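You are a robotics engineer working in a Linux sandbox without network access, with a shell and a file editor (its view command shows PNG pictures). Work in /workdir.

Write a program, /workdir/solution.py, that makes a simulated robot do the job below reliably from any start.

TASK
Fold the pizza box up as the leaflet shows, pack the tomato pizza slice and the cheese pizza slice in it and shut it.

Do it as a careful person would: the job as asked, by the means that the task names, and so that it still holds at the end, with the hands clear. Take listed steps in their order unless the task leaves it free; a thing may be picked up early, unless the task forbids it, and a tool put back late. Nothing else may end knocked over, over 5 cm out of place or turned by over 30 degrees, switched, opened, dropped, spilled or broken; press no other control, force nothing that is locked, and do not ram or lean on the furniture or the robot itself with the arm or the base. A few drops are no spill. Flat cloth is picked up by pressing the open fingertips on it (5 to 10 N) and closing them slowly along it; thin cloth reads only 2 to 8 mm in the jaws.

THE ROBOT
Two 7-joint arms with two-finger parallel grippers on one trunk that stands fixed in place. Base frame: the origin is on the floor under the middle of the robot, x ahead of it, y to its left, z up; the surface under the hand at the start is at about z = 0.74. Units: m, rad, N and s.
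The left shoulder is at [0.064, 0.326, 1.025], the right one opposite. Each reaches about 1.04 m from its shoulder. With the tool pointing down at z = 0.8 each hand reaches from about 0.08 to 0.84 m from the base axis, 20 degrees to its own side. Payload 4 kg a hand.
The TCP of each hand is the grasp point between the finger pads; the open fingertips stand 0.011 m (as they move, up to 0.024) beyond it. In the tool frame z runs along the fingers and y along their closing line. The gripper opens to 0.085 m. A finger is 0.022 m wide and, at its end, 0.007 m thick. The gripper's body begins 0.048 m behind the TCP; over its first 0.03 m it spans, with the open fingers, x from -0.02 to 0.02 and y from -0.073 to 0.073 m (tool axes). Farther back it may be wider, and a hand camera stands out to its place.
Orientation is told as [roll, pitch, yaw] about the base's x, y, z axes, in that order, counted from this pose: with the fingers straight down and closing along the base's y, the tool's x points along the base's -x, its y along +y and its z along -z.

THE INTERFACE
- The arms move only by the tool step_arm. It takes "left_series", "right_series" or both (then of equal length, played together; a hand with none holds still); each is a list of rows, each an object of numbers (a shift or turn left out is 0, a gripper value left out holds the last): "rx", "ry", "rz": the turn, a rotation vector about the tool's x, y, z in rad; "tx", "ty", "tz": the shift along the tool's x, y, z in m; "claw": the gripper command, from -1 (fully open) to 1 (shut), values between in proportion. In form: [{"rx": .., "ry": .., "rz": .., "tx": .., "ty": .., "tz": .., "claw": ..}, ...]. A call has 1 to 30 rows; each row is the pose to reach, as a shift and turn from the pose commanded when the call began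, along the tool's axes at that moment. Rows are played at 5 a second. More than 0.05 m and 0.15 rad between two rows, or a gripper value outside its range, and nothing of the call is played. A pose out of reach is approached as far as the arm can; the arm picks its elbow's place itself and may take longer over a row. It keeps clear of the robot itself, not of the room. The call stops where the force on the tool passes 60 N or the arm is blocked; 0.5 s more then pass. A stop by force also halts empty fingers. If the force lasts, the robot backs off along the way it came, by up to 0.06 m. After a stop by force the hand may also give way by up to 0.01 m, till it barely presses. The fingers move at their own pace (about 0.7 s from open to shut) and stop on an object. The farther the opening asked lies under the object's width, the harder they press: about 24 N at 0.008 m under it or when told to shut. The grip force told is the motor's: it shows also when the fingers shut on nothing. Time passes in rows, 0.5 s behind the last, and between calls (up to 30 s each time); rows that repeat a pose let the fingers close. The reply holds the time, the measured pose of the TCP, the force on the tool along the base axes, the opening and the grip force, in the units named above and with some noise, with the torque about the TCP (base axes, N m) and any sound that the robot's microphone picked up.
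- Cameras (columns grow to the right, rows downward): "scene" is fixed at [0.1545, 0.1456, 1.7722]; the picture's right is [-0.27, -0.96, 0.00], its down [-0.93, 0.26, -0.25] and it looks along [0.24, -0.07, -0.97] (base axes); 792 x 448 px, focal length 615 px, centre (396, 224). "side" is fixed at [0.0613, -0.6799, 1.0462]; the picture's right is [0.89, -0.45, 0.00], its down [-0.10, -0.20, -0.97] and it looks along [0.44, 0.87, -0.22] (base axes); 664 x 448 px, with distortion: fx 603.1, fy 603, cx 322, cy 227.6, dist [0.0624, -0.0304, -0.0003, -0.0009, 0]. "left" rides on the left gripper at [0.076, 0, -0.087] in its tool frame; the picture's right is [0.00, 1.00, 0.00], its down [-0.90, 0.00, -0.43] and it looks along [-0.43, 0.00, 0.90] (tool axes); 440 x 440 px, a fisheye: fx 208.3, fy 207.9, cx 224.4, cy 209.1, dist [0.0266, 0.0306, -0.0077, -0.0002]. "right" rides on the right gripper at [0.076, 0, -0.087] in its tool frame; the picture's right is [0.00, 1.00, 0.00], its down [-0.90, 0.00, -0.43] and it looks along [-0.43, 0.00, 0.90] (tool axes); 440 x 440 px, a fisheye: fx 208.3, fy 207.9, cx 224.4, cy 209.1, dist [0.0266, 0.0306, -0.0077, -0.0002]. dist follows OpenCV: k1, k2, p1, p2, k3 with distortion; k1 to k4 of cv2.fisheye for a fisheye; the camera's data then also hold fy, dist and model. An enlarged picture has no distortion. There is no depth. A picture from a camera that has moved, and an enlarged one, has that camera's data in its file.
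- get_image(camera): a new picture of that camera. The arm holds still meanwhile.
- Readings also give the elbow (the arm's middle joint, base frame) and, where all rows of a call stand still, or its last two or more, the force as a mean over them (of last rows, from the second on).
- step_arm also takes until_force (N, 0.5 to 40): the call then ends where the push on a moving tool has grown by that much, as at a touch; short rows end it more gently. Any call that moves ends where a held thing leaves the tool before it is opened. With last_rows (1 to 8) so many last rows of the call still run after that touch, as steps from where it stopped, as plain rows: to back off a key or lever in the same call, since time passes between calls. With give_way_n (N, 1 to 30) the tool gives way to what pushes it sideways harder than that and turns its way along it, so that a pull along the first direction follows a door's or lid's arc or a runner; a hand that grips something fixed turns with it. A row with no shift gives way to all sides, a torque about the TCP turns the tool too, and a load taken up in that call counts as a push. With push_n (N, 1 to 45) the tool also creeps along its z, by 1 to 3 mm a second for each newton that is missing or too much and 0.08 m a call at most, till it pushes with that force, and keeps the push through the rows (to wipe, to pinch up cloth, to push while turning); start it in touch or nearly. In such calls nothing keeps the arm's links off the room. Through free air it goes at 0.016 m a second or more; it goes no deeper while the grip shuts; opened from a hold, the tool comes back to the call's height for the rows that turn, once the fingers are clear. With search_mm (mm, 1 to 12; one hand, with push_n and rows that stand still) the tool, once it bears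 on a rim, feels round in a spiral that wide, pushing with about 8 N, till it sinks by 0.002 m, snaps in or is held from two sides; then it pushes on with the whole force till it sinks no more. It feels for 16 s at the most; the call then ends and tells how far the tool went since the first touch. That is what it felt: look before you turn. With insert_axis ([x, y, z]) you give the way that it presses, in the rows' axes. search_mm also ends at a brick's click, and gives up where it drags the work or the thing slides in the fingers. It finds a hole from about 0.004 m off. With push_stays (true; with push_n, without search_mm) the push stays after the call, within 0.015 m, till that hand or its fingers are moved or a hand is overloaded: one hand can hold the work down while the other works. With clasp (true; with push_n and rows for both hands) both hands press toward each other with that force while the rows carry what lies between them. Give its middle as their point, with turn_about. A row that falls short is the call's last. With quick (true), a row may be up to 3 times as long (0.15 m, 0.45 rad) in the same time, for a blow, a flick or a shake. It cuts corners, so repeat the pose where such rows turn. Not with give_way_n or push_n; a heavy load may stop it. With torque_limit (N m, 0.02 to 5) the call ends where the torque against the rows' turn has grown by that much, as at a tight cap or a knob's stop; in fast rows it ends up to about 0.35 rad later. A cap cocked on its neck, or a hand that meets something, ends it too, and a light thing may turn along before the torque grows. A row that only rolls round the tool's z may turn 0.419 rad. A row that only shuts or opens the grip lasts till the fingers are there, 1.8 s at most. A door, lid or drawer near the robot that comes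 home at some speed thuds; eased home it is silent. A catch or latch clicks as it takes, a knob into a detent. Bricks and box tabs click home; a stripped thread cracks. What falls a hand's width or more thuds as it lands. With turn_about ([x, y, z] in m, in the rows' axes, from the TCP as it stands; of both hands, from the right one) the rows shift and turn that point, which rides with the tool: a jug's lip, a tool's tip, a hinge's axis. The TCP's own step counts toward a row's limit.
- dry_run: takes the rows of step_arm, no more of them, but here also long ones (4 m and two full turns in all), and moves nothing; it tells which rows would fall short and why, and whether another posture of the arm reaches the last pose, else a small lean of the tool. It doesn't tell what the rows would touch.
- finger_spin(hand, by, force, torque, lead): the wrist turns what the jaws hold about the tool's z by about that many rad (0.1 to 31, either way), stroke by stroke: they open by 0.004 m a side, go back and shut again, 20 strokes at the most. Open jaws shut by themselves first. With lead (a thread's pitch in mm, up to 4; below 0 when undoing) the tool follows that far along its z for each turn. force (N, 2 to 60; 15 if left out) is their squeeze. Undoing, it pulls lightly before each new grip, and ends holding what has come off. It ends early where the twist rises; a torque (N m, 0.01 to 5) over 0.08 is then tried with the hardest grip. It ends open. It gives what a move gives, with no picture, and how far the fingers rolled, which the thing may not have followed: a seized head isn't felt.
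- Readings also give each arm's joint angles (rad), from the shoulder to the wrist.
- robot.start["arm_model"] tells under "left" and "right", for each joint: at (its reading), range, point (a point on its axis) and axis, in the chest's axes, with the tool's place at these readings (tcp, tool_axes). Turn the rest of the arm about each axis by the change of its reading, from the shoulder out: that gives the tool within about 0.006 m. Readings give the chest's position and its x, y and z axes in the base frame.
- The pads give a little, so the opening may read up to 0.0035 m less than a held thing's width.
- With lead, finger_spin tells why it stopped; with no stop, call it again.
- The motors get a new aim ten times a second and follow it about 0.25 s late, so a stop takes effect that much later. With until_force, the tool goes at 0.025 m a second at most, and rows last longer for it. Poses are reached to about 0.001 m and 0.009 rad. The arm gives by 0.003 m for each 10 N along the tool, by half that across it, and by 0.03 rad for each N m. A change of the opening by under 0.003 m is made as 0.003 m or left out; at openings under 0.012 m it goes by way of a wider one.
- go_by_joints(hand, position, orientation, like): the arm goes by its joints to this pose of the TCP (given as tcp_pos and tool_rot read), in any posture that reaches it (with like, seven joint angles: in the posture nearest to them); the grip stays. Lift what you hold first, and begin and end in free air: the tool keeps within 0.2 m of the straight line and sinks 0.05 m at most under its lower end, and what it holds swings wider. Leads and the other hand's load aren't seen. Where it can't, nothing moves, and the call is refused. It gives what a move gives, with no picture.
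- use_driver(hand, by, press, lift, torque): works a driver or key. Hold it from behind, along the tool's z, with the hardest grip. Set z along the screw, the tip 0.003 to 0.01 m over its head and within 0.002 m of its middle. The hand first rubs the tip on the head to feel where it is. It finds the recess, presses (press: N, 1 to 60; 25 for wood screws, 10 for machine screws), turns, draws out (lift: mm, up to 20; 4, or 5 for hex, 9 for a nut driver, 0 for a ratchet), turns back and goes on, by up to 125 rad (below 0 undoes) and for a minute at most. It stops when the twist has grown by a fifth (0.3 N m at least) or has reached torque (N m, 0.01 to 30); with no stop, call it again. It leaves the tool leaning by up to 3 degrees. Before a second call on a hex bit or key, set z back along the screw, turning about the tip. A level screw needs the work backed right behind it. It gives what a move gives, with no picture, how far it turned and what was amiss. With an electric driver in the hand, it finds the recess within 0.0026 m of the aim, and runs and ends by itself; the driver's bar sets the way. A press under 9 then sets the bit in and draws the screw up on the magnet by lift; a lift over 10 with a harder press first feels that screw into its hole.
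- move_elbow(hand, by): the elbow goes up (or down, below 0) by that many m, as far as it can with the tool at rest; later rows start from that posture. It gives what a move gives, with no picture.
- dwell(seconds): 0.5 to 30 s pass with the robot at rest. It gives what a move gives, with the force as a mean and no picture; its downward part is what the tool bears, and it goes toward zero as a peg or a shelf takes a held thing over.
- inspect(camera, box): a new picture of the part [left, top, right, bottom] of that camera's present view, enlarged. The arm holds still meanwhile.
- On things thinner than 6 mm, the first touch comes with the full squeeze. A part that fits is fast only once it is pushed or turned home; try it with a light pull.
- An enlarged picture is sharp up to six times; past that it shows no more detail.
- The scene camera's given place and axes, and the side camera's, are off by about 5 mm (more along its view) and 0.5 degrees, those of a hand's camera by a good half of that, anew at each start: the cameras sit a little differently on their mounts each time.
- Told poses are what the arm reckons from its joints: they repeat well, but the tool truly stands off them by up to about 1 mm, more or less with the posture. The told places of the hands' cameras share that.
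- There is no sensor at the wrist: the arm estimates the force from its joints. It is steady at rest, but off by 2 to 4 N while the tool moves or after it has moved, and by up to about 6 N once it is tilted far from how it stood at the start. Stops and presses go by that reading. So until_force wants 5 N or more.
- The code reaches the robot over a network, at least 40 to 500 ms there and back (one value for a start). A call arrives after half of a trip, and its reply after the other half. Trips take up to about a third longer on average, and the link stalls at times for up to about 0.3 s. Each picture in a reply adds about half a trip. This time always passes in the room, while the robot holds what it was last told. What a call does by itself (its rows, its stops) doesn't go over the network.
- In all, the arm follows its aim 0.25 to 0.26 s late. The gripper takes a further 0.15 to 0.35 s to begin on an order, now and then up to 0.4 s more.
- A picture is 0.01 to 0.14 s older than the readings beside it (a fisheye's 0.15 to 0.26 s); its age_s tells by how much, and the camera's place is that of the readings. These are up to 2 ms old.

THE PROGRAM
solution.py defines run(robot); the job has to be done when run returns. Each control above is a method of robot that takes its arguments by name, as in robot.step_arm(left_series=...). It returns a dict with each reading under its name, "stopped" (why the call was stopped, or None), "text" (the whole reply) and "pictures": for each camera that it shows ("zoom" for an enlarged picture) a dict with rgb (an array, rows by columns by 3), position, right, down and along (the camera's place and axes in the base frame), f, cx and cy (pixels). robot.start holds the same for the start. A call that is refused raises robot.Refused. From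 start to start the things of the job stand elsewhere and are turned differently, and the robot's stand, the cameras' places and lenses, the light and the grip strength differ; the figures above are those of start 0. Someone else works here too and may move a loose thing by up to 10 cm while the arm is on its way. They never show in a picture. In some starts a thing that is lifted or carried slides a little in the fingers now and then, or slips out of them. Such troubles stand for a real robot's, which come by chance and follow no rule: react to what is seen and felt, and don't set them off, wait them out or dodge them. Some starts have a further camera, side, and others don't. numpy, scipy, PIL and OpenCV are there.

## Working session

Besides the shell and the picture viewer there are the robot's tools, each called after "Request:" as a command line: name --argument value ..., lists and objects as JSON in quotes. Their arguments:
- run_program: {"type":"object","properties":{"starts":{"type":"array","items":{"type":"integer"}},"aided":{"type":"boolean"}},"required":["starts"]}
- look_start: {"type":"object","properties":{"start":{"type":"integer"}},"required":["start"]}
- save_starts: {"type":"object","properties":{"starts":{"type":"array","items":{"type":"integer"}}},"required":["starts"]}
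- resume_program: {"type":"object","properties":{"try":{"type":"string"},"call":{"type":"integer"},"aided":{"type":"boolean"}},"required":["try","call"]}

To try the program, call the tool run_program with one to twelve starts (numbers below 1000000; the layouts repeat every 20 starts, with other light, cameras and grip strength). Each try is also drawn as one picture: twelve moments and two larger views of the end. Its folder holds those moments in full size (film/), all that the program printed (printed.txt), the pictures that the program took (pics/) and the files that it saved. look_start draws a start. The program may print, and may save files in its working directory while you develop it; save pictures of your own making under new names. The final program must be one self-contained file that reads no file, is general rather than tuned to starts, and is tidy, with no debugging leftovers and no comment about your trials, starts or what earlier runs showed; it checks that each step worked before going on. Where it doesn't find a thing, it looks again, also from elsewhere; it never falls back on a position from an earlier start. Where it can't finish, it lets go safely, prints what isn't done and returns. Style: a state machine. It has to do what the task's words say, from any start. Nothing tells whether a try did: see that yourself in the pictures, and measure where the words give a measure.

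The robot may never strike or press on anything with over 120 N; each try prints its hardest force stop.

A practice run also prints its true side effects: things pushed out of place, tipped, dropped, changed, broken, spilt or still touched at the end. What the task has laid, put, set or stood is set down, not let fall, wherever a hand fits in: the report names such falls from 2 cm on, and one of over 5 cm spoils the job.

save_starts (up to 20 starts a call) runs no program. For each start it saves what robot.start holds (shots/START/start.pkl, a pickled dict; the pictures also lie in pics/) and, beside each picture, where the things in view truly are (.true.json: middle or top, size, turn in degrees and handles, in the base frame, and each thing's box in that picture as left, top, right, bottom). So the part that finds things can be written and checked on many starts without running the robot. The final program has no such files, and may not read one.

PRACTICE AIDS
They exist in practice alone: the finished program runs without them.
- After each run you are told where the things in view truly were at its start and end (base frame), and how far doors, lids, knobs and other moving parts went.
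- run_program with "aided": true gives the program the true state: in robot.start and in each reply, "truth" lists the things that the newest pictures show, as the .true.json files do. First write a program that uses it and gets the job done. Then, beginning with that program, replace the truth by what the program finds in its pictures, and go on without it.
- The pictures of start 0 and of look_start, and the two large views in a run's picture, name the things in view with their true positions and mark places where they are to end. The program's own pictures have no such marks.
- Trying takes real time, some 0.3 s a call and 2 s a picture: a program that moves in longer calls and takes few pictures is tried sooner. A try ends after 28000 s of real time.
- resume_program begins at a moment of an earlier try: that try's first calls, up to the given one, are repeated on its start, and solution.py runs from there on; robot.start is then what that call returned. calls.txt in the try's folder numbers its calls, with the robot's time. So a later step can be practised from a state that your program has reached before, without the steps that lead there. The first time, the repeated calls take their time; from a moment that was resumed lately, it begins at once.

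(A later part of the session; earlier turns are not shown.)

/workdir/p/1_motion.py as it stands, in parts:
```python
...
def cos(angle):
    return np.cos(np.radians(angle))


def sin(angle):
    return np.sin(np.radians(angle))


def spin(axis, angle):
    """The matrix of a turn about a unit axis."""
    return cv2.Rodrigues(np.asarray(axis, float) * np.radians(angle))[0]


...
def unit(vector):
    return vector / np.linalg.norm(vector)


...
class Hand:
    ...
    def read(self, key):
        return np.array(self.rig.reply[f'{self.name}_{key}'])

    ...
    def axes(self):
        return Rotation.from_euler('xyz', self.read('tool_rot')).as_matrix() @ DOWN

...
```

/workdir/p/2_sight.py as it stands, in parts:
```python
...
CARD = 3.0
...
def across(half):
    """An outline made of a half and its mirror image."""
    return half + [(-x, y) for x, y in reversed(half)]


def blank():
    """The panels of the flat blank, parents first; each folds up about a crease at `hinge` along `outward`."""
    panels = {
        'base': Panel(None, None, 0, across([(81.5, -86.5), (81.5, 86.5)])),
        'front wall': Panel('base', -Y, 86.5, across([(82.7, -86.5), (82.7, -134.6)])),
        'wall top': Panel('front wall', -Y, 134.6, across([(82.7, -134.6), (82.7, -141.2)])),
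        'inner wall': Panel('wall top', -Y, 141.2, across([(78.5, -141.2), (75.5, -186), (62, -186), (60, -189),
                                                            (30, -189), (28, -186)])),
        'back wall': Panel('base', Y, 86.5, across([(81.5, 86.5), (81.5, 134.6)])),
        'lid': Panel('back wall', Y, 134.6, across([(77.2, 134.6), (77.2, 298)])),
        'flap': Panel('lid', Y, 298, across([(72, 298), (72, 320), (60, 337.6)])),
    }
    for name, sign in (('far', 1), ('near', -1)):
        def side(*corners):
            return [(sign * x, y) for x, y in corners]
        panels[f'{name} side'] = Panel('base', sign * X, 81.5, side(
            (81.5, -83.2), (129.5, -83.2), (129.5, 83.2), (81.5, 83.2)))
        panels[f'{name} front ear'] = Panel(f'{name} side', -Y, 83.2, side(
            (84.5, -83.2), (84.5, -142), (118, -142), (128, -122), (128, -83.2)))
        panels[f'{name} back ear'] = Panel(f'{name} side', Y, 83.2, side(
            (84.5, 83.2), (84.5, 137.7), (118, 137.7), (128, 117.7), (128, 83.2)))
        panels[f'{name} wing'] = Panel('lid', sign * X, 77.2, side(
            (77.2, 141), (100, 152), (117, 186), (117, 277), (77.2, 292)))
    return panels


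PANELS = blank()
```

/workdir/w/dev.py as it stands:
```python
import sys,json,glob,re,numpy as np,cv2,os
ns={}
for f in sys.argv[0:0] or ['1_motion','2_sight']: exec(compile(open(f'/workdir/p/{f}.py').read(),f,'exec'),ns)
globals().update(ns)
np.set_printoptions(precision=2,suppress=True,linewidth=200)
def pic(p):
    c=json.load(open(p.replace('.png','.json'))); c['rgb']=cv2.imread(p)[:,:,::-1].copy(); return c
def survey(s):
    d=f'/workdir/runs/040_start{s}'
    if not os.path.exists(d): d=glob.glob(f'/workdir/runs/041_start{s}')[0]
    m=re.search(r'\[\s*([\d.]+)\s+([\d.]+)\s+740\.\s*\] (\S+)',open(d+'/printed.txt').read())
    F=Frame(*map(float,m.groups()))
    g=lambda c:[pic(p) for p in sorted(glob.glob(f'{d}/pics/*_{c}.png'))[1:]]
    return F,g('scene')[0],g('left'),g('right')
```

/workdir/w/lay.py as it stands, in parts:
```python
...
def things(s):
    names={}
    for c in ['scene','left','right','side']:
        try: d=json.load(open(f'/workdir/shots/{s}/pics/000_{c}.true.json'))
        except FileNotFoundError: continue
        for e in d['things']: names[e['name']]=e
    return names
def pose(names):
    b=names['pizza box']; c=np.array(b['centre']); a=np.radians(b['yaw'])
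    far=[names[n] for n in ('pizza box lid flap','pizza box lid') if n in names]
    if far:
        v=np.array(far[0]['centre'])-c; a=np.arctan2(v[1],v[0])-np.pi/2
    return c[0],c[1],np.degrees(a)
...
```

View /workdir/w/a.png

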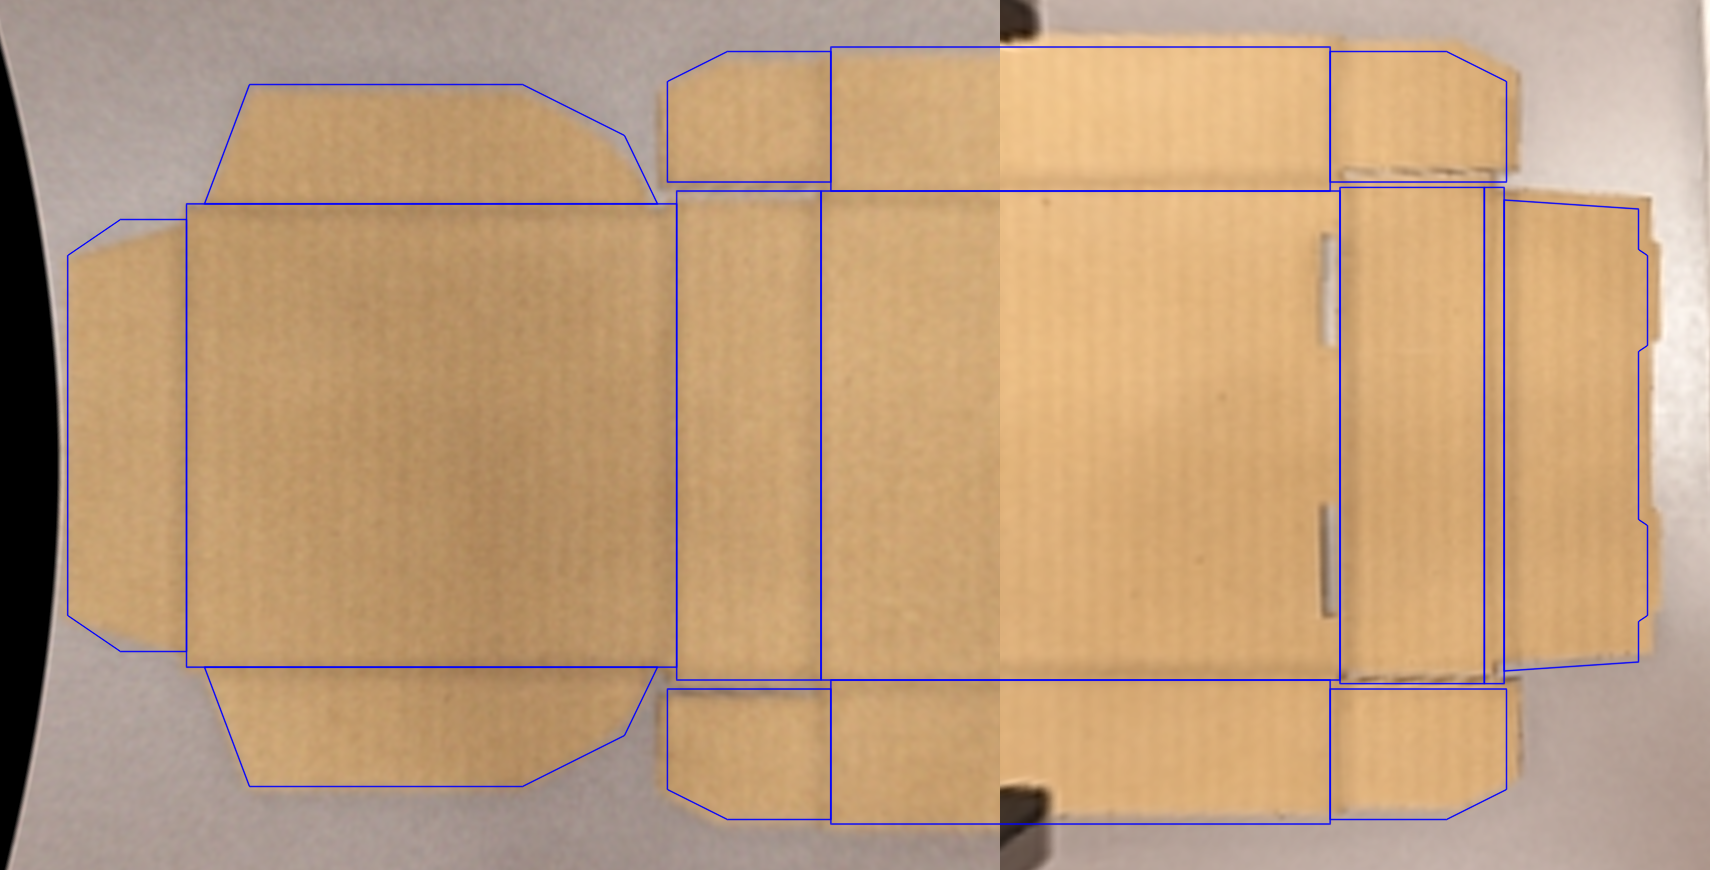

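```bash
cd /workdir; python3 - <<'E'
s=open('p/2_sight.py').read()
s=s.replace("across([(72, 298), (72, 320), (60, 337.6)])","across([(72, 298), (60, 337.6)])").replace("(77.2, 141), (100, 152), (117, 186)","(77.2, 141), (99, 155), (117, 186)")
s+='''NAMES = list(PANELS)


def rim_samples(spacing=6.0):
    """Points round both faces of every panel, each with its panel's number and the direction of its edge."""
    samples = []
    for number, panel in enumerate(PANELS.values()):
        corners = np.array([(x, y, 0.0) for x, y in panel.outline])
        for start, end in zip(corners, np.roll(corners, -1, axis=0)):
            count = int(np.ceil(np.linalg.norm(end - start) / spacing))
            for step in range(count):
                for face in (0, CARD):
                    point = start + (end - start) * step / count + Z * face
                    samples.append((number, point, unit(end - start), step > 0))
    return map(np.array, zip(*samples))


OWNER, RIM, TANGENT, OFF_CORNER = rim_samples()


class Box(Frame):
    """Where the box stands and how far each of its creases is folded."""

    def __init__(self, x, y, yaw, folds=None):
        super().__init__(x, y, yaw)
        self.folds = {name: 0.0 for name in NAMES[1:]} | (folds or {})

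    def folded(self, folds):
        return Box(*self.origin[:2], self.yaw, self.folds | folds)

    def placements(self):
        """For each panel the turn and shift that take it from the flat blank to where it is in the room."""
        placed = {'base': (self.axes, self.origin)}
        for name, angle in self.folds.items():
            panel = PANELS[name]
            turn = spin(np.cross(panel.outward, Z), angle)
            crease = panel.outward * panel.hinge + Z * CARD / 2
            outer_turn, outer_shift = placed[panel.parent]
            placed[name] = outer_turn @ turn, outer_turn @ (crease - turn @ crease) + outer_shift
        return [np.array(parts) for parts in zip(*placed.values())]

    def rim(self, nudge=0.0):
        turns, shifts = self.placements()
        return np.einsum('nij,nj->ni', turns[OWNER], RIM + TANGENT * nudge) + shifts[OWNER]


# ---------------------------------------------------------------- seeing

class View:
    """A picture and its camera; `mount` is the camera's shift and turn off its told place."""

    def __init__(self, picture, mount):
        self.picture, self.mount = picture, mount
        self.position = np.array(picture['position']) * 1000
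        self.axes = np.column_stack([picture[key] for key in ('right', 'down', 'along')])
        self.rgb = cv2.GaussianBlur(np.asarray(picture['rgb'], np.float32), (0, 0), 0.7)

    def project(self, points):
        picture = self.picture
        local = ((points - self.position) @ self.axes - self.mount[:3]) @ spin(self.mount[3:], 1)
        flat = local[..., :2] / np.maximum(local[..., 2:], 1.0)
        if picture.get('model') == 'fisheye':
            radius = np.linalg.norm(flat, axis=-1, keepdims=True) + 1e-9
            angle = np.arctan(radius)
            flat = flat / radius * angle * np.polyval([*picture['dist'][::-1], 1], angle ** 2)
        return flat * [picture['f'], picture.get('fy', picture['f'])] + [picture['cx'], picture['cy']]

    def colours(self, pixels):
        pixels = pixels.astype(np.float32)
        return cv2.remap(self.rgb, pixels[..., 0], pixels[..., 1], cv2.INTER_LINEAR)


def tan(rgb):
    """How yellow a colour is, whatever its brightness: about 0.2 for card and 0 for the table."""
    return (rgb[..., 1] - rgb[..., 2]) / (rgb[..., 1] + rgb[..., 2] + 10)


def outline(view, box, zoom=3):
    """The rim samples that lie on the box's outline in a view, their pixels and the outward normals there."""
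    pixels = view.project(box.rim())
    height, width = view.rgb.shape[:2]
    mask = np.zeros((height * zoom, width * zoom), np.uint8)
    for number in range(len(NAMES)):
        bottom, top = (np.round(pixels[OWNER == number][face::2] * zoom).astype(np.int32) for face in (0, 1))
        for face in (bottom, top, np.vstack([bottom, bottom[:1], top[:1], top[::-1]])):
            cv2.fillPoly(mask, [face], 1)

    def covered(places):
        return ndimage.map_coordinates(mask, places.T[::-1] * zoom, order=0, cval=1) > 0

    along = view.project(box.rim(1.0)) - pixels
    length = np.linalg.norm(along, axis=1, keepdims=True) + 1e-9
    normals = along[:, ::-1] * [1, -1] / length
    normals[covered(pixels + normals * 2)] *= -1
    free = OFF_CORNER & covered(pixels - normals * 2)
    for gap in (0.6, 2, 4):
        free &= ~covered(pixels + normals * gap)
    return np.flatnonzero(free), pixels[free], normals[free]


def card_edges(view, pixels, normals, reach):
    """How far along its normal each pixel is from where card ends, and whether such an edge was seen at all."""
    steps = np.arange(-reach - 2, reach + 2.1, 0.5)
    colours = view.colours(pixels[:, None] + normals[:, None] * steps[:, None])
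    yellow, brightness = colours[..., 1] - colours[..., 2], colours[..., 1]
    drop = (yellow[:, 2:-6] - yellow[:, 6:-2]) / (brightness[:, :-8] + 10)
    clean = ((tan(colours[:, :-8]) > 0.09) & (tan(colours[:, 8:]) < 0.6 * tan(colours[:, :-8]))
             & (brightness[:, 8:] > 0.45 * brightness[:, :-8]))
    best = np.argmax(drop * clean * (1 - 0.4 * np.abs(steps[4:-4]) / reach), axis=1)
    near = np.clip(best[:, None] + np.arange(-3, 4), 0, drop.shape[1] - 1)
    weights = np.maximum(np.take_along_axis(yellow[:, 2:-6] - yellow[:, 6:-2], near, 1), 1e-3) ** 2
    rows = np.arange(len(best))
    return np.average(steps[4:-4][near], axis=1, weights=weights), clean[rows, best] & (drop[rows, best] > 0.07)


def fit(box, views, slack=None, mounts=(), reaches=(14, 10, 7, 5, 3, 3)):
    """Fit the box's outline to the card's edges in the views.

    The folds named in `slack` may change by about so many degrees, and the given camera mounts are fitted too.
    Gives the box and the share of its outline that lies on an edge.
    """
    slack = slack or {}
    expected = np.concatenate([box.origin[:2], [box.yaw], [box.folds[name] for name in slack], *mounts])
    spread = np.concatenate([[50, 50, 20], list(slack.values()), np.tile([3, 3, 6, 0.4, 0.4, 0.4], len(mounts))])

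    def build(values):
        for mount, new in zip(mounts, values[3 + len(slack):].reshape(-1, 6)):
            mount[:] = new
        return Box(*values[:3], box.folds | dict(zip(slack, values[3:])))

    values = expected.copy()
    for reach in reaches:
        found, total = [], 0
        for view in views:
            samples, pixels, normals = outline(view, build(values))
            if len(samples):
                offsets, seen = card_edges(view, pixels, normals, reach)
                found.append((view, samples[seen], (pixels + normals * offsets[:, None])[seen], normals[seen]))
                total += len(samples)

        def misses(values):
            rim = build(values).rim()
            return np.concatenate([np.sum((view.project(rim[samples]) - edges) * normals, axis=1)
                                   for view, samples, edges, normals in found] + [[]])

        first = misses(values)
        slopes = np.column_stack([(misses(values + step) - first) / 0.01 for step in np.eye(len(values)) * 0.01])
        change = np.zeros(len(values))
        for scale in np.linspace(reach / 2, reach / 5, 5):
            weighted = slopes.T / (1 + ((first + slopes @ change) / scale) ** 2) / 2
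            change = -np.linalg.solve(weighted @ slopes + np.diag(spread ** -2.0),
                                      weighted @ first + (values - expected) / spread ** 2)
        values = values + change
    share = np.sum(np.abs(misses(values)) < 1.2) / max(total, 1)
    return build(values), share
'''
open('p/2_sight.py','w').write(s)
E
cat > w/v2.py <<'E'
from dev import *
import time
for s in range(12):
    F,sc,Ls,Rs=survey(s); t=time.time()
    m={k:np.zeros(6) for k in 'lrs'}
    V=[View(p,m['l']) for p in Ls]+[View(p,m['r']) for p in Rs]
    b=Box(F.origin[0]+5,F.origin[1]-4,F.yaw+1)
    b0,sh0=fit(b,[V[0],V[3]])
    b1,sh=fit(b0,V,mounts=[m['l'],m['r']])
    e=lambda b:np.r_[(b.origin-F.origin)[:2],b.yaw-F.yaw]
    b2,sh2=fit(b1,[V[0]]); b3,sh3=fit(b1,[V[3]])
    print(s,e(b0),f'{sh0:.2f}',e(b1),f'{sh:.2f}',e(b2)-e(b1),e(b3)-e(b1),m['l'],m['r'],f'{time.time()-t:.1f}')
E
cd w; python3 v2.py
```

```text
0 [-1.01  2.28  0.13] 0.47 [-0.72 -1.06  0.19] 0.91 [ 0.    0.91 -0.07] [-0.04 -0.42 -0.05] [ 0.81  3.1  -2.87 -0.39  0.3  -0.3 ] [ 0.72 -2.   -5.02 -0.11  0.13 -0.41] 0.4
1 [ 1.73 -3.13  0.51] 0.53 [-0.06 -0.52 -0.05] 0.92 [-0.06  1.27 -0.03] [ 0.14 -0.58 -0.03] [ 1.28  0.2  -1.07 -0.11  0.12 -0.06] [2.62 2.85 2.04 0.05 0.11 0.18] 0.4
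2 [-2.79 -1.92  0.63] 0.52 [ 0.48 -2.21  0.65] 0.91 [-0.22 -0.29 -0.06] [-0.06  0.19 -0.06] [ 3.47  1.77  1.91 -0.01  0.49 -0.77] [-1.27  0.58  2.67  0.09  0.2  -0.83] 0.5
3 [-1.12 -1.03 -0.13] 0.56 [ 0.14 -0.85 -0.19] 0.81 [-0.75  1.6   0.06] [ 0.49 -0.99  0.07] [ 2.04  0.24  7.24 -0.1  -0.18  0.42] [-0.97 -0.26  0.99  0.09 -0.22  0.37] 0.5
4 [-0.93  1.59  0.06] 0.53 [ 0.47 -1.08  0.5 ] 0.89 [-0.05  0.13  0.03] [ 0.55 -0.48 -0.05] [ 0.01  0.46  3.57 -0.28  0.39 -0.42] [ 1.62  2.36  4.17  0.32  0.03 -0.46] 0.5
5 [ 2.06 -1.66 -0.  ] 0.53 [-0.23 -1.95  0.17] 0.80 [-0.1  -0.16 -0.09] [ 0.06 -0.03  0.  ] [-1.52  0.74 -2.09  0.    0.32 -0.64] [ 1.5  -0.49  1.8   0.01  0.34 -0.44] 0.5
6 [ 2.2  -2.25 -0.19] 0.67 [ 0.96 -0.04 -0.29] 0.85 [-0.07 -0.35 -0.05] [ 0.06  0.03 -0.04] [-1.1  -2.25  5.5   0.03  0.1   0.16] [ 0.77 -0.65  1.36 -0.42  0.06  0.23] 0.5
7 [-2.51  0.03 -0.36] 0.64 [-0.25 -0.7  -0.1 ] 0.87 [-0.33  1.2   0.05] [ 0.24 -0.83 -0.05] [ 1.6   0.31 -0.72 -0.42  0.03 -0.14] [-1.93 -0.14 -0.46 -0.18 -0.18 -0.03] 0.5
8 [-0.58 -6.09 -0.16] 0.48 [-0.54 -1.31 -0.16] 0.91 [-0.39  1.35 -0.06] [ 0.32 -0.91 -0.05] [ 3.62 -4.66  9.45 -0.11  0.26 -0.28] [ 1.76  2.3   4.87  0.05 -0.19  0.06] 0.4
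9 [-0.95 -0.23  0.17] 0.78 [-0.48 -0.58 -0.2 ] 0.92 [-0.22  1.37 -0.04] [-0.01 -0.89 -0.05] [ 2.33 -2.43  1.03 -0.13 -0.37  0.56] [ 1.31  0.37 -3.85  0.02 -0.39 -0.07] 0.4
10 [-1.05 -0.03  0.34] 0.54 [-1.14 -0.31 -0.11] 0.83 [ 0.05  2.08 -0.02] [-0.13 -1.5  -0.04] [ 2.43  0.5  -4.07 -0.58  0.09  0.11] [ 1.17  0.46  0.87  0.25  0.08 -0.04] 0.4
11 [-1.27 -2.17  0.38] 0.50 [ 0.17 -0.5  -0.31] 0.88 [-0.13  0.51 -0.  ] [ 0.13 -0.39 -0.07] [ 2.43 -0.95 -2.71 -0.23  0.23  0.39] [ 2.8   0.84 -0.45 -0.11 -0.14  0.13] 0.4
```

```bash
cd /workdir/w; cat > v3.py <<'E'
from dev import *
from collections import defaultdict
res=defaultdict(list)
for s in range(12):
    F,sc,Ls,Rs=survey(s)
    m={k:np.zeros(6) for k in 'lrs'}
    V=[View(p,m['l']) for p in Ls]+[View(p,m['r']) for p in Rs]
    b,sh=fit(Box(*F.origin[:2],F.yaw),V,mounts=[m['l'],m['r']])
    for v in V:
        sm,px,n=outline(v,b); off,seen=card_edges(v,px,n,3)
        N=np.cross(TANGENT[sm],Z)@b.axes.T
        k=np.abs(((v.project(b.rim()[sm]+N)-px)*n).sum(1))
        for i,o,kk,ok in zip(sm,off,k,seen):
            if ok and kk>.35: res[(NAMES[OWNER[i]],tuple(TANGENT[i][:2].round(2)))].append((o/kk,*RIM[i],s))
for k,v in sorted(res.items()):
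    v=np.array(v)
    if len(v)<40: continue
    t=v[:,1:3]@k[1]; q=np.percentile(t,[33,66])
    print(k[0],np.array(k[1]),v[:,1:3].mean(0),len(v),'thirds',np.array([np.median(v[m,0]) for m in (t<=q[0],(t>=q[0])&(t<=q[1]),t>=q[1])]),'top/bot',np.array([np.median(v[v[:,3]==z,0]) if (v[:,3]==z).any() else np.nan for z in (3,0)]),'sd starts',np.nanstd([np.median(v[v[:,4]==s,0]) for s in range(12) if (v[:,4]==s).any()]).round(2))
E
python3 v3.py
```

```text
far back ear [ 0. -1.] [128.   100.32] 430 thirds [-0.26 -0.28 -0.27] top/bot [-0.3  -0.09] sd starts 0.06
far back ear [ 0.45 -0.89] [122.95 127.8 ] 253 thirds [0.26 0.24 0.21] top/bot [0.16 0.66] sd starts 0.22
far back ear [1. 0.] [101.43 137.7 ] 461 thirds [1.81 1.77 1.75] top/bot [1.48 2.3 ] sd starts 0.8
far front ear [0. 1.] [ 128.   -102.42] 513 thirds [-0.24 -0.25 -0.27] top/bot [-0.3   0.01] sd starts 0.09
far front ear [0.45 0.89] [ 123.03 -131.94] 231 thirds [-0.24 -0.23 -0.21] top/bot [-0.25  0.05] sd starts 0.07
far front ear [1. 0.] [ 101.24 -142.  ] 484 thirds [0.23 0.23 0.21] top/bot [0.14 0.29] sd starts 0.36
far side [0. 1.] [129.5   -0.33] 2361 thirds [-0.02 -0.04 -0.05] top/bot [-0.09  0.19] sd starts 0.05
far wing [-0.94  0.35] [ 97.1 284.5] 252 thirds [0.07 0.26 0.29] top/bot [0.23  nan] sd starts 0.73
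far wing [0. 1.] [117.   230.69] 1363 thirds [-0.1  -0.09 -0.07] top/bot [-0.13  0.05] sd starts 0.07
far wing [0.5  0.86] [107.98 170.47] 562 thirds [0.04 0.24 0.13] top/bot [0.18 0.09] sd starts 0.09
far wing [0.84 0.54] [ 88.42 148.2 ] 321 thirds [0.07 0.4  0.19] top/bot [0.27 0.06] sd starts 0.68
flap [-1.  0.] [  2.17 337.6 ] 562 thirds [1.22 1.15 1.09] top/bot [1.15  nan] sd starts 1.01
flap [-0.29 -0.96] [-66.08 317.53] 243 thirds [0.3  0.33 0.3 ] top/bot [0.3  0.38] sd starts 0.57
flap [-0.29  0.96] [ 66.11 317.42] 362 thirds [0.33 0.34 0.35] top/bot [0.3  0.63] sd starts 0.27
inner wall [-1.  0.] [   1.01 -187.11] 1689 thirds [0.33 0.31 0.33] top/bot [0.2  0.85] sd starts 0.43
inner wall [-0.07 -1.  ] [  77.   -163.61] 752 thirds [0.08 0.1  0.12] top/bot [0.03 0.19] sd starts 0.04
inner wall [-0.07  1.  ] [ -76.99 -163.74] 621 thirds [0.06 0.06 0.05] top/bot [-0.01  0.31] sd starts 0.18
lid [ 0. -1.] [-77.2  207.13] 91 thirds [0.28 0.15 0.1 ] top/bot [0.08 0.83] sd starts 0.24
lid [0. 1.] [ 77.2  190.52] 103 thirds [0.2  0.2  0.22] top/bot [0.2  0.39] sd starts 0.22
near back ear [-1.  0.] [-100.98  137.7 ] 438 thirds [1.73 1.9  1.99] top/bot [1.63 2.11] sd starts 0.72
near back ear [-0.45 -0.89] [-123.   127.7] 172 thirds [0.24 0.27 0.26] top/bot [0.25 0.36] sd starts 0.15
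near back ear [ 0. -1.] [-128.    100.23] 313 thirds [-0.29 -0.29 -0.34] top/bot [-0.32  0.31] sd starts 0.69
near front ear [-1.  0.] [-100.91 -142.  ] 445 thirds [0.16 0.19 0.19] top/bot [0.1  0.27] sd starts 0.39
near front ear [-0.45  0.89] [-123. -132.] 179 thirds [-0.13 -0.14 -0.13] top/bot [-0.16  0.27] sd starts 0.17
near front ear [0. 1.] [-128.   -102.71] 369 thirds [-0.26 -0.28 -0.29] top/bot [-0.29  0.03] sd starts 1.55
near side [0. 1.] [-129.5   -0.7] 1694 thirds [-0.12 -0.07 -0.09] top/bot [-0.11  0.27] sd starts 1.15
near wing [-0.84  0.54] [-88.33 148.15] 277 thirds [0.03 0.42 0.2 ] top/bot [ 0.24 -0.09] sd starts 0.53
near wing [-0.5   0.86] [-107.83  170.21] 407 thirds [0.08 0.21 0.15] top/bot [0.19 0.12] sd starts 0.36
near wing [0. 1.] [-117.    227.96] 684 thirds [-0.05 -0.05 -0.1 ] top/bot [-0.1   0.42] sd starts 0.23
near wing [0.94 0.35] [-95.97 284.93] 176 thirds [0.33 0.35 0.3 ] top/bot [0.34  nan] sd starts 0.79
```

```bash
cd /workdir/w; sed -i 's/(84.5, 137.7), (118, 137.7), (128, 117.7), (128, 83.2)/(84.5, 139.8), (117.5, 139.8), (127.8, 119), (127.8, 83.2)/; s/(118, -142), (128, -122), (128, -83.2)/(117.7, -142), (127.8, -122), (127.8, -83.2)/' ../p/2_sight.py; python3 v2.py; cat >> v3.py <<'E'
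for k in [('flap',(-1,0)),('far back ear',(1,0)),('far front ear',(1,0)),('inner wall',(-1,0)),('far wing',(-.94,.35))]:
    v=np.array(res[k]); print(k,np.array([np.median(v[v[:,4]==s,0]) for s in range(12)]))
E
python3 v3.py | tail -5; python3 - <<'E'
import sys; sys.path.insert(0,'/workdir/w')
from lay import things
for s in range(12):
    n=things(s); print(s,[(k[10:],e['size'],e.get('now')) for k,e in n.items() if k in('pizza box lid','pizza box lid flap','pizza box back wall','pizza box inner wall')])
E
```

```text
0 [-0.98  2.2   0.12] 0.51 [-0.75 -1.19  0.2 ] 0.95 [-0.08  0.53 -0.05] [-0.02 -0.34 -0.04] [ 0.74  2.96 -2.91 -0.41  0.3  -0.3 ] [ 0.77 -1.82 -5.2  -0.09  0.13 -0.41] 0.4
1 [ 1.66 -3.2   0.51] 0.51 [-0.06 -0.68 -0.05] 0.95 [-0.08  0.67 -0.03] [ 0.11 -0.49 -0.03] [ 1.27  0.09 -1.09 -0.13  0.12 -0.05] [2.66 2.88 1.86 0.04 0.1  0.18] 0.4
2 [-2.86 -2.03  0.6 ] 0.54 [ 0.31 -2.68  0.69] 0.92 [-0.24 -0.5  -0.05] [ 0.04  0.5  -0.04] [ 3.63  0.97  1.78 -0.13  0.47 -0.81] [-1.33  0.58  2.52  0.1   0.21 -0.86] 0.5
3 [-1.21 -0.99 -0.13] 0.57 [ 0.18 -0.93 -0.19] 0.84 [-0.4   0.99  0.06] [ 0.44 -0.95  0.05] [ 2.03  0.31  7.27 -0.09 -0.18  0.41] [-1.   -0.01  0.87  0.12 -0.21  0.37] 0.4
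4 [-0.55  0.81  0.09] 0.54 [ 0.64 -1.41  0.46] 0.89 [ 0.06 -0.19  0.  ] [ 0.46 -0.29 -0.05] [-0.03  0.09  3.41 -0.33  0.39 -0.36] [ 1.48  2.48  4.01  0.34  0.05 -0.42] 0.5
5 [ 1.82 -1.86 -0.1 ] 0.52 [-0.2  -2.29  0.17] 0.81 [-0.13 -0.35 -0.08] [-0.    0.17  0.02] [-1.51  0.36 -2.17 -0.06  0.32 -0.64] [ 1.33 -0.05  1.45  0.08  0.38 -0.44] 0.4
6 [ 2.23 -2.33 -0.18] 0.69 [ 0.94 -0.44 -0.29] 0.86 [-0.11 -0.53 -0.05] [ 0.07  0.25 -0.02] [-1.22 -2.59  5.44 -0.03  0.11  0.18] [ 0.6  -0.29  1.07 -0.37  0.1   0.21] 0.5
7 [-2.51  0.13 -0.36] 0.66 [-0.2  -0.86 -0.11] 0.90 [-0.15  0.75  0.04] [ 0.18 -0.73 -0.04] [ 1.69  0.19 -0.74 -0.44  0.01 -0.13] [-2.01  0.08 -0.58 -0.15 -0.16 -0.02] 0.5
8 [-0.63 -6.08 -0.18] 0.49 [-0.52 -1.49 -0.16] 0.94 [-0.3   0.77 -0.05] [ 0.39 -0.8  -0.05] [ 3.61 -4.64  9.45 -0.11  0.27 -0.28] [ 1.56  2.45  4.72  0.07 -0.17  0.06] 0.5
9 [-0.93 -0.51  0.17] 0.77 [-0.48 -0.76 -0.19] 0.94 [-0.26  0.71 -0.04] [-0.06 -0.78 -0.04] [ 2.25 -2.44  1.04 -0.13 -0.36  0.56] [ 1.34  0.42 -3.99  0.01 -0.39 -0.07] 0.5
10 [-1.08 -0.11  0.34] 0.56 [-1.14 -0.5  -0.11] 0.86 [0.08 1.53 0.  ] [-0.08 -1.34 -0.04] [ 2.47  0.52 -4.03 -0.58  0.09  0.11] [ 1.05  0.61  0.81  0.26  0.09 -0.03] 0.5
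11 [-1.81 -2.34  0.25] 0.58 [ 0.19 -0.67 -0.32] 0.90 [-0.07  0.12 -0.01] [ 0.08 -0.27 -0.05] [ 2.46 -1.14 -2.74 -0.26  0.22  0.41] [ 2.82  0.97 -0.54 -0.08 -0.14  0.13] 0.5
('flap', (-1, 0)) [ 1.04  1.64 -0.02  2.21  1.52  0.08  0.29  1.32  2.16  2.21  3.4   1.2 ]
('far back ear', (1, 0)) [ 0.2   0.46 -0.33  0.83 -0.15 -0.24 -0.19  0.32  0.81  0.43  1.55  0.22]
('far front ear', (1, 0)) [ 0.12  0.26 -0.83  0.4   0.05 -0.3  -0.28  0.3   0.24  0.33  1.06  0.09]
('inner wall', (-1, 0)) [ 0.24  0.4  -0.14  0.86  0.06 -0.09 -0.01  0.37  0.56  0.67  1.25  0.18]
('far wing', (-0.94, 0.35)) [ 0.11  0.49 -0.49  1.28  0.2  -0.43 -0.33  0.34  0.84  0.57  1.85  0.17]Traceback (most recent call last):
  File "<stdin>", line 4, in <module>
KeyError: 'size'
```

```bash
cd /workdir/w; python3 - <<'E'
from lay import *
for s in range(20):
    n=things(s); x,y,yaw=pose(n); a=np.radians(yaw)
    R=np.array([[np.cos(a),-np.sin(a),0],[np.sin(a),np.cos(a),0],[0,0,1]])
    print(s,n['pizza box'].get('size'),[(k[10:],np.round((np.array(e['centre'])-[x,y,.74])@R*1000,1).tolist()[1:],e.get('now')) for k,e in sorted(n.items()) if k in('pizza box lid','pizza box lid flap','pizza box back wall','pizza box inner wall')])
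print(n['pizza box lid'],n['pizza box'])
E
```

```text
0 [0.163, 0.173, 0.003] [('back wall', [111.1, 1.0], -0.0), ('inner wall', [-164.7, 1.0], 0.0), ('lid', [216.1, 1.0], -0.0)]
1 [0.163, 0.173, 0.003] [('back wall', [111.0, 1.0], -0.0)]
2 [0.163, 0.173, 0.003] [('back wall', [110.1, 1.0], -0.0), ('lid', [216.0, 1.0], -0.0)]
3 [0.163, 0.173, 0.003] [('back wall', [110.5, 1.0], -0.0), ('inner wall', [-165.1, 1.0], 0.0)]
4 [0.163, 0.173, 0.003] [('back wall', [110.0, 1.0], -0.0), ('lid', [215.6, 1.0], -0.0)]
5 [0.163, 0.173, 0.003] [('back wall', [111.0, 1.0], -0.0), ('inner wall', [-165.0, 1.0], 0.0), ('lid', [216.0, 1.0], -0.0)]
6 [0.163, 0.173, 0.003] [('back wall', [111.0, 1.0], -0.0), ('lid', [216.0, 1.0], -0.0)]
7 [0.163, 0.173, 0.003] [('back wall', [111.3, 1.0], -0.0), ('inner wall', [-165.1, 1.0], 0.0)]
8 [0.163, 0.173, 0.003] [('back wall', [110.5, 1.0], -0.0), ('inner wall', [-165.6, 1.0], 0.0), ('lid', [215.8, 1.0], -0.0)]
9 [0.163, 0.173, 0.003] [('back wall', [111.0, 1.0], -0.0)]
10 [0.163, 0.173, 0.003] [('back wall', [111.2, 1.0], -0.0), ('inner wall', [-164.4, 1.0], 0.0), ('lid', [216.5, 1.0], -0.0), ('lid flap', [317.8, 1.0], 0.0)]
11 [0.163, 0.173, 0.003] [('inner wall', [-165.1, 1.0], 0.0)]
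12 [0.163, 0.173, 0.003] [('back wall', [111.4, 1.0], -0.0), ('inner wall', [-164.1, 1.0], 0.0)]
13 [0.163, 0.173, 0.003] [('back wall', [110.9, 1.0], -0.0), ('lid', [216.0, 1.0], -0.0)]
14 [0.163, 0.173, 0.003] [('back wall', [110.5, 1.0], -0.0), ('inner wall', [-164.8, 1.0], 0.0), ('lid', [216.0, 1.0], -0.0)]
15 [0.163, 0.173, 0.003] [('back wall', [110.7, 1.0], -0.0), ('inner wall', [-164.4, 1.0], 0.0), ('lid', [216.4, 1.0], -0.0)]
16 [0.163, 0.173, 0.003] [('back wall', [111.0, 1.0], -0.0), ('lid', [216.7, 1.0], -0.0)]
17 [0.163, 0.173, 0.003] [('back wall', [110.5, 1.0], -0.0)]
18 [0.163, 0.173, 0.003] [('back wall', [111.4, 1.0], -0.0), ('inner wall', [-164.7, 1.0], 0.0), ('lid', [216.9, 1.0], -0.0), ('lid flap', [317.3, 1.0], 0.0)]
19 [0.163, 0.173, 0.003] [('back wall', [110.9, 1.0], -0.0), ('inner wall', [-164.7, 1.0], 0.0), ('lid', [216.4, 1.0], -0.0), ('lid flap', [317.8, 1.0], 0.0)]
{'name': 'pizza box lid', 'centre': [0.402, 0.377, 0.741], 'moves': 'turns', 'axis': [0.97, -0.26, 0.0], 'pivot': [0.381, 0.298, 0.741], 'now': -0.0, 'shut_open': [90.0, 0.0], 'box': [190, 292, 360, 385]} {'name': 'pizza box', 'centre': [0.346, 0.168, 0.741], 'size': [0.163, 0.173, 0.003], 'yaw': -15.0, 'tilt': 0, 'foot_top_z': [0.74, 0.743], 'box': [286, 244, 424, 307]}
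```

```bash
cd /workdir/w; python3 - <<'E'
s=open('../p/2_sight.py').read()
s=s.replace("spin(self.mount[3:], 1)","spin(self.mount[3:6], 1)")
s=s.replace("        return flat * [picture['f'],","        flat = flat * (1 + self.mount[6] / 100)\n        return flat * [picture['f'],")
s=s.replace("[3, 3, 6, 0.4, 0.4, 0.4]","[3, 3, 6, 0.4, 0.4, 0.4, 1]").replace("reshape(-1, 6)","reshape(-1, 7)")
open('../p/2_sight.py','w').write(s)
E
sed -i 's/np.zeros(6)/np.zeros(7)/' v2.py v3.py; python3 v2.py; python3 v3.py | tail -5
```

```text
0 [-0.98  2.2   0.12] 0.51 [-0.75 -1.2   0.2 ] 0.94 [-0.04  0.51 -0.03] [ 0.01 -0.29 -0.05] [ 0.68  2.99 -1.52 -0.4   0.31 -0.3  -0.36] [ 0.77 -1.77 -4.12 -0.07  0.12 -0.41 -0.26] 0.5
1 [ 1.66 -3.2   0.51] 0.51 [-0.07 -0.66 -0.05] 0.96 [-0.09  0.57 -0.04] [ 0.14 -0.43 -0.03] [ 1.23  0.18  0.96 -0.1   0.13 -0.05 -0.55] [ 2.67  2.94  3.21  0.06  0.1   0.18 -0.34] 0.5
2 [-2.86 -2.03  0.6 ] 0.54 [ 0.29 -2.72  0.69] 0.92 [-0.23 -0.39 -0.04] [-0.01  0.33 -0.02] [ 3.78  0.89 -1.81 -0.17  0.44 -0.82  0.95] [-1.5   0.2  -0.73  0.    0.25 -0.87  0.84] 0.5
3 [-1.21 -0.99 -0.13] 0.57 [ 0.13 -0.84 -0.18] 0.84 [-0.3   0.8   0.06] [ 0.32 -0.8   0.09] [ 2.15  0.   10.12 -0.11 -0.19  0.4  -0.75] [-1.51  0.26  4.77  0.2  -0.11  0.37 -0.99] 0.5
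4 [-0.55  0.81  0.09] 0.54 [ 0.61 -1.36  0.45] 0.89 [ 0.08 -0.24  0.  ] [ 0.45 -0.2  -0.05] [ 0.02  0.06  3.55 -0.33  0.38 -0.36 -0.04] [ 1.35  2.6   5.56  0.38  0.08 -0.42 -0.39] 0.5
5 [ 1.82 -1.86 -0.1 ] 0.52 [-0.17 -2.25  0.16] 0.80 [-0.11 -0.33 -0.08] [0.01 0.13 0.02] [-1.45  0.42 -3.59 -0.06  0.31 -0.64  0.36] [ 1.4  -0.08  1.32  0.08  0.36 -0.44  0.04] 0.5
6 [ 2.23 -2.33 -0.18] 0.69 [ 0.98 -0.4  -0.29] 0.86 [-0.11 -0.47 -0.04] [ 0.08  0.2  -0.03] [-1.29 -2.58  2.7  -0.06  0.12  0.19  0.7 ] [ 0.7  -0.38  0.27 -0.39  0.08  0.21  0.2 ] 0.5
7 [-2.51  0.13 -0.36] 0.66 [-0.23 -0.84 -0.11] 0.90 [-0.12  0.66  0.04] [ 0.13 -0.66 -0.02] [ 1.72  0.07  1.52 -0.44  0.01 -0.13 -0.59] [-2.26  0.3   1.25 -0.09 -0.11 -0.02 -0.46] 0.5
8 [-0.63 -6.08 -0.18] 0.49 [-0.53 -1.45 -0.15] 0.95 [-0.35  0.62 -0.06] [ 0.39 -0.65 -0.03] [ 3.55 -4.59 11.22 -0.09  0.27 -0.29 -0.47] [ 1.39  2.75  6.83  0.13 -0.15  0.06 -0.52] 0.5
9 [-0.93 -0.51  0.17] 0.77 [-0.49 -0.71 -0.2 ] 0.95 [-0.3   0.63 -0.04] [-0.1  -0.69 -0.03] [ 2.21 -2.38  3.1  -0.1  -0.36  0.56 -0.55] [ 1.25  0.51 -1.91  0.05 -0.37 -0.07 -0.52] 0.5
10 [-1.08 -0.11  0.34] 0.56 [-1.17 -0.4  -0.11] 0.87 [ 0.    1.31 -0.03] [-0.06 -1.12 -0.05] [ 2.3   1.03  1.27 -0.47  0.11  0.11 -1.41] [ 1.14  1.15  4.6   0.38  0.09 -0.03 -0.93] 0.5
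11 [-1.81 -2.34  0.25] 0.58 [ 0.17 -0.71 -0.33] 0.90 [-0.07  0.07 -0.01] [ 0.05 -0.23 -0.04] [ 2.44 -1.29 -0.59 -0.27  0.22  0.41 -0.55] [ 2.75  0.97  0.03 -0.08 -0.12  0.13 -0.15] 0.5
('flap', (-1, 0)) [1.01 1.62 0.02 2.09 1.5  0.11 0.33 1.34 2.12 2.18 3.41 0.95]
('far back ear', (1, 0)) [ 0.19  0.4  -0.29  0.7  -0.18 -0.25 -0.21  0.29  0.77  0.4   1.49  0.21]
('far front ear', (1, 0)) [ 0.1   0.26 -0.81  0.34  0.06 -0.27 -0.27  0.28  0.23  0.31  1.03  0.07]
('inner wall', (-1, 0)) [ 0.22  0.35 -0.07  0.76  0.03 -0.09 -0.02  0.32  0.4   0.46  1.06  0.15]
('far wing', (-0.94, 0.35)) [ 0.1   0.44 -0.42  0.96  0.17 -0.35 -0.22  0.27  0.43  0.49  1.41  0.04]
```

```bash
cd /workdir/w; python3 - <<'E'
s=open('../p/2_sight.py').read()
s=s.replace("flat = flat * (1 + self.mount[6] / 100)","flat = flat * (1 + self.mount[6] / 100 * np.sum(flat ** 2, axis=-1, keepdims=True))")
s=s.replace("0.4, 0.4, 0.4, 1]","0.4, 0.4, 0.4, 2]")
open('../p/2_sight.py','w').write(s)
E
python3 v2.py; python3 v3.py | tail -5; for s in 0 2 10; do cat ../runs/040_start$s/pics/000_left.json | cut -c150-; echo; done
```

```text
0 [-0.98  2.2   0.12] 0.51 [-0.76 -1.21  0.2 ] 0.94 [-0.05  0.52 -0.04] [-0.   -0.26 -0.04] [ 0.5   2.51 -2.31 -0.49  0.34 -0.3  -0.27] [ 0.74 -2.05 -4.89 -0.13  0.13 -0.42 -0.11] 0.4
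1 [ 1.66 -3.2   0.51] 0.51 [-0.08 -0.66 -0.05] 0.96 [-0.06  0.49 -0.04] [ 0.19 -0.34 -0.03] [ 1.18 -0.54 -0.03 -0.25  0.14 -0.05 -0.47] [ 2.59  2.33  2.5  -0.05  0.12  0.18 -0.26] 0.4
2 [-2.86 -2.03  0.6 ] 0.54 [ 0.29 -2.73  0.69] 0.92 [-0.29 -0.39 -0.07] [-0.04  0.31 -0.03] [ 3.91  1.69  0.89 -0.    0.42 -0.81  0.42] [-1.44  1.03  1.64  0.17  0.24 -0.86  0.37] 0.4
3 [-1.21 -0.99 -0.13] 0.57 [ 0.15 -0.81 -0.17] 0.85 [-0.37  0.77  0.03] [ 0.33 -0.65  0.04] [ 2.19 -0.87  8.2  -0.28 -0.19  0.41 -0.4 ] [-1.41 -0.75  2.21 -0.   -0.13  0.38 -0.53] 0.4
4 [-0.55  0.81  0.09] 0.54 [ 0.62 -1.33  0.46] 0.89 [ 0.1  -0.26  0.  ] [ 0.42 -0.11 -0.05] [ 0.04  0.06  3.4  -0.33  0.38 -0.36  0.  ] [ 1.22  2.02  4.84  0.27  0.1  -0.41 -0.34] 0.4
5 [ 1.82 -1.86 -0.1 ] 0.52 [-0.17 -2.22  0.15] 0.80 [-0.11 -0.35 -0.08] [-0.    0.15  0.02] [-1.37  0.8  -2.62  0.02  0.29 -0.63  0.19] [ 1.28 -0.09  1.63  0.08  0.38 -0.43 -0.06] 0.4
6 [ 2.23 -2.33 -0.18] 0.69 [ 0.98 -0.4  -0.29] 0.86 [-0.09 -0.54 -0.03] [ 0.08  0.2  -0.04] [-1.2  -1.96  4.74  0.07  0.1   0.18  0.31] [ 0.74 -0.19  0.8  -0.36  0.07  0.22  0.11] 0.4
7 [-2.51  0.13 -0.36] 0.66 [-0.24 -0.81 -0.12] 0.90 [-0.16  0.67  0.03] [ 0.12 -0.62 -0.01] [ 1.71 -0.32 -0.28 -0.52  0.01 -0.12 -0.21] [-2.26 -0.22  0.11 -0.19 -0.11 -0.02 -0.27] 0.4
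8 [-0.63 -6.08 -0.18] 0.49 [-0.55 -1.41 -0.15] 0.96 [-0.28  0.53 -0.05] [ 0.36 -0.59 -0.04] [ 3.53 -5.33 10.29 -0.23  0.28 -0.29 -0.38] [ 1.38  2.15  5.65  0.01 -0.13  0.05 -0.33] 0.5
9 [-0.93 -0.51  0.17] 0.77 [-0.52 -0.71 -0.19] 0.95 [-0.24  0.59 -0.03] [-0.09 -0.63 -0.03] [ 2.09 -3.21  2.09 -0.26 -0.35  0.56 -0.48] [ 1.24 -0.1  -3.28 -0.07 -0.37 -0.08 -0.28] 0.5
10 [-1.08 -0.11  0.34] 0.56 [-1.19 -0.41 -0.11] 0.89 [ 0.06  1.27 -0.  ] [-0.07 -0.99 -0.02] [ 2.15 -0.22 -2.22 -0.72  0.13  0.12 -0.79] [ 0.96  0.1   2.24  0.17  0.11 -0.04 -0.51] 0.4
11 [-1.81 -2.34  0.25] 0.58 [ 0.15 -0.69 -0.33] 0.90 [-0.09  0.08 -0.02] [ 0.05 -0.21 -0.04] [ 2.39 -1.74 -2.23 -0.36  0.23  0.42 -0.21] [ 2.72  0.71 -0.21 -0.12 -0.11  0.13 -0.13] 0.5
('flap', (-1, 0)) [ 0.99  1.45 -0.01  2.03  1.47  0.13  0.39  1.4   1.78  1.66  3.23  1.03]
('far back ear', (1, 0)) [ 0.23  0.36 -0.31  0.65 -0.21 -0.24 -0.2   0.27  0.69  0.4   1.52  0.19]
('far front ear', (1, 0)) [ 0.1   0.3  -0.8   0.35  0.07 -0.27 -0.27  0.26  0.21  0.3   0.98  0.06]
('inner wall', (-1, 0)) [ 0.21  0.29 -0.06  0.6  -0.   -0.1  -0.01  0.32  0.36  0.42  0.96  0.15]
('far wing', (-0.94, 0.35)) [ 0.11  0.36 -0.54  0.73  0.17 -0.37 -0.19  0.26  0.36  0.43  1.41  0.07]
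"cx": 224.4, "cy": 209.1, "fy": 207.9, "dist": [0.0266, 0.0306, -0.0077, -0.0002], "model": "fisheye", "age_s": 0.241}

208.3, "cx": 224.4, "cy": 209.1, "fy": 207.9, "dist": [0.0266, 0.0306, -0.0077, -0.0002], "model": "fisheye", "age_s": 0.177}

, "cx": 224.4, "cy": 209.1, "fy": 207.9, "dist": [0.0266, 0.0306, -0.0077, -0.0002], "model": "fisheye", "age_s": 0.226}
```

```bash
cd /workdir/w; cat > v4.py <<'E'
from dev import *
ims=[]
for s in (10,2):
    F,sc,Ls,Rs=survey(s)
    m={k:np.zeros(7) for k in 'lrs'}
    V=[View(p,m['l']) for p in Ls]+[View(p,m['r']) for p in Rs]
    b,sh=fit(Box(*F.origin[:2],F.yaw),V,mounts=[m['l'],m['r']])
    for v in V[:3]:
        im=cv2.resize(v.picture['rgb'][:,:,::-1],None,fx=1.4,fy=1.4)
        sm,px,n=outline(v,b); off,seen=card_edges(v,px,n,4)
        for p,nn,o,ok in zip(px,n,off,seen):
            if ok: cv2.line(im,tuple(np.round(p*1.4).astype(int)),tuple(np.round((p+nn*o*12)*1.4).astype(int)),(0,0,255) if o>0 else (255,0,0),1)
        ims.append(im)
cv2.imwrite('a.png',np.vstack([np.hstack(ims[:3]),np.hstack(ims[3:])]))
E
python3 v4.py
```

```text
(no output)
```

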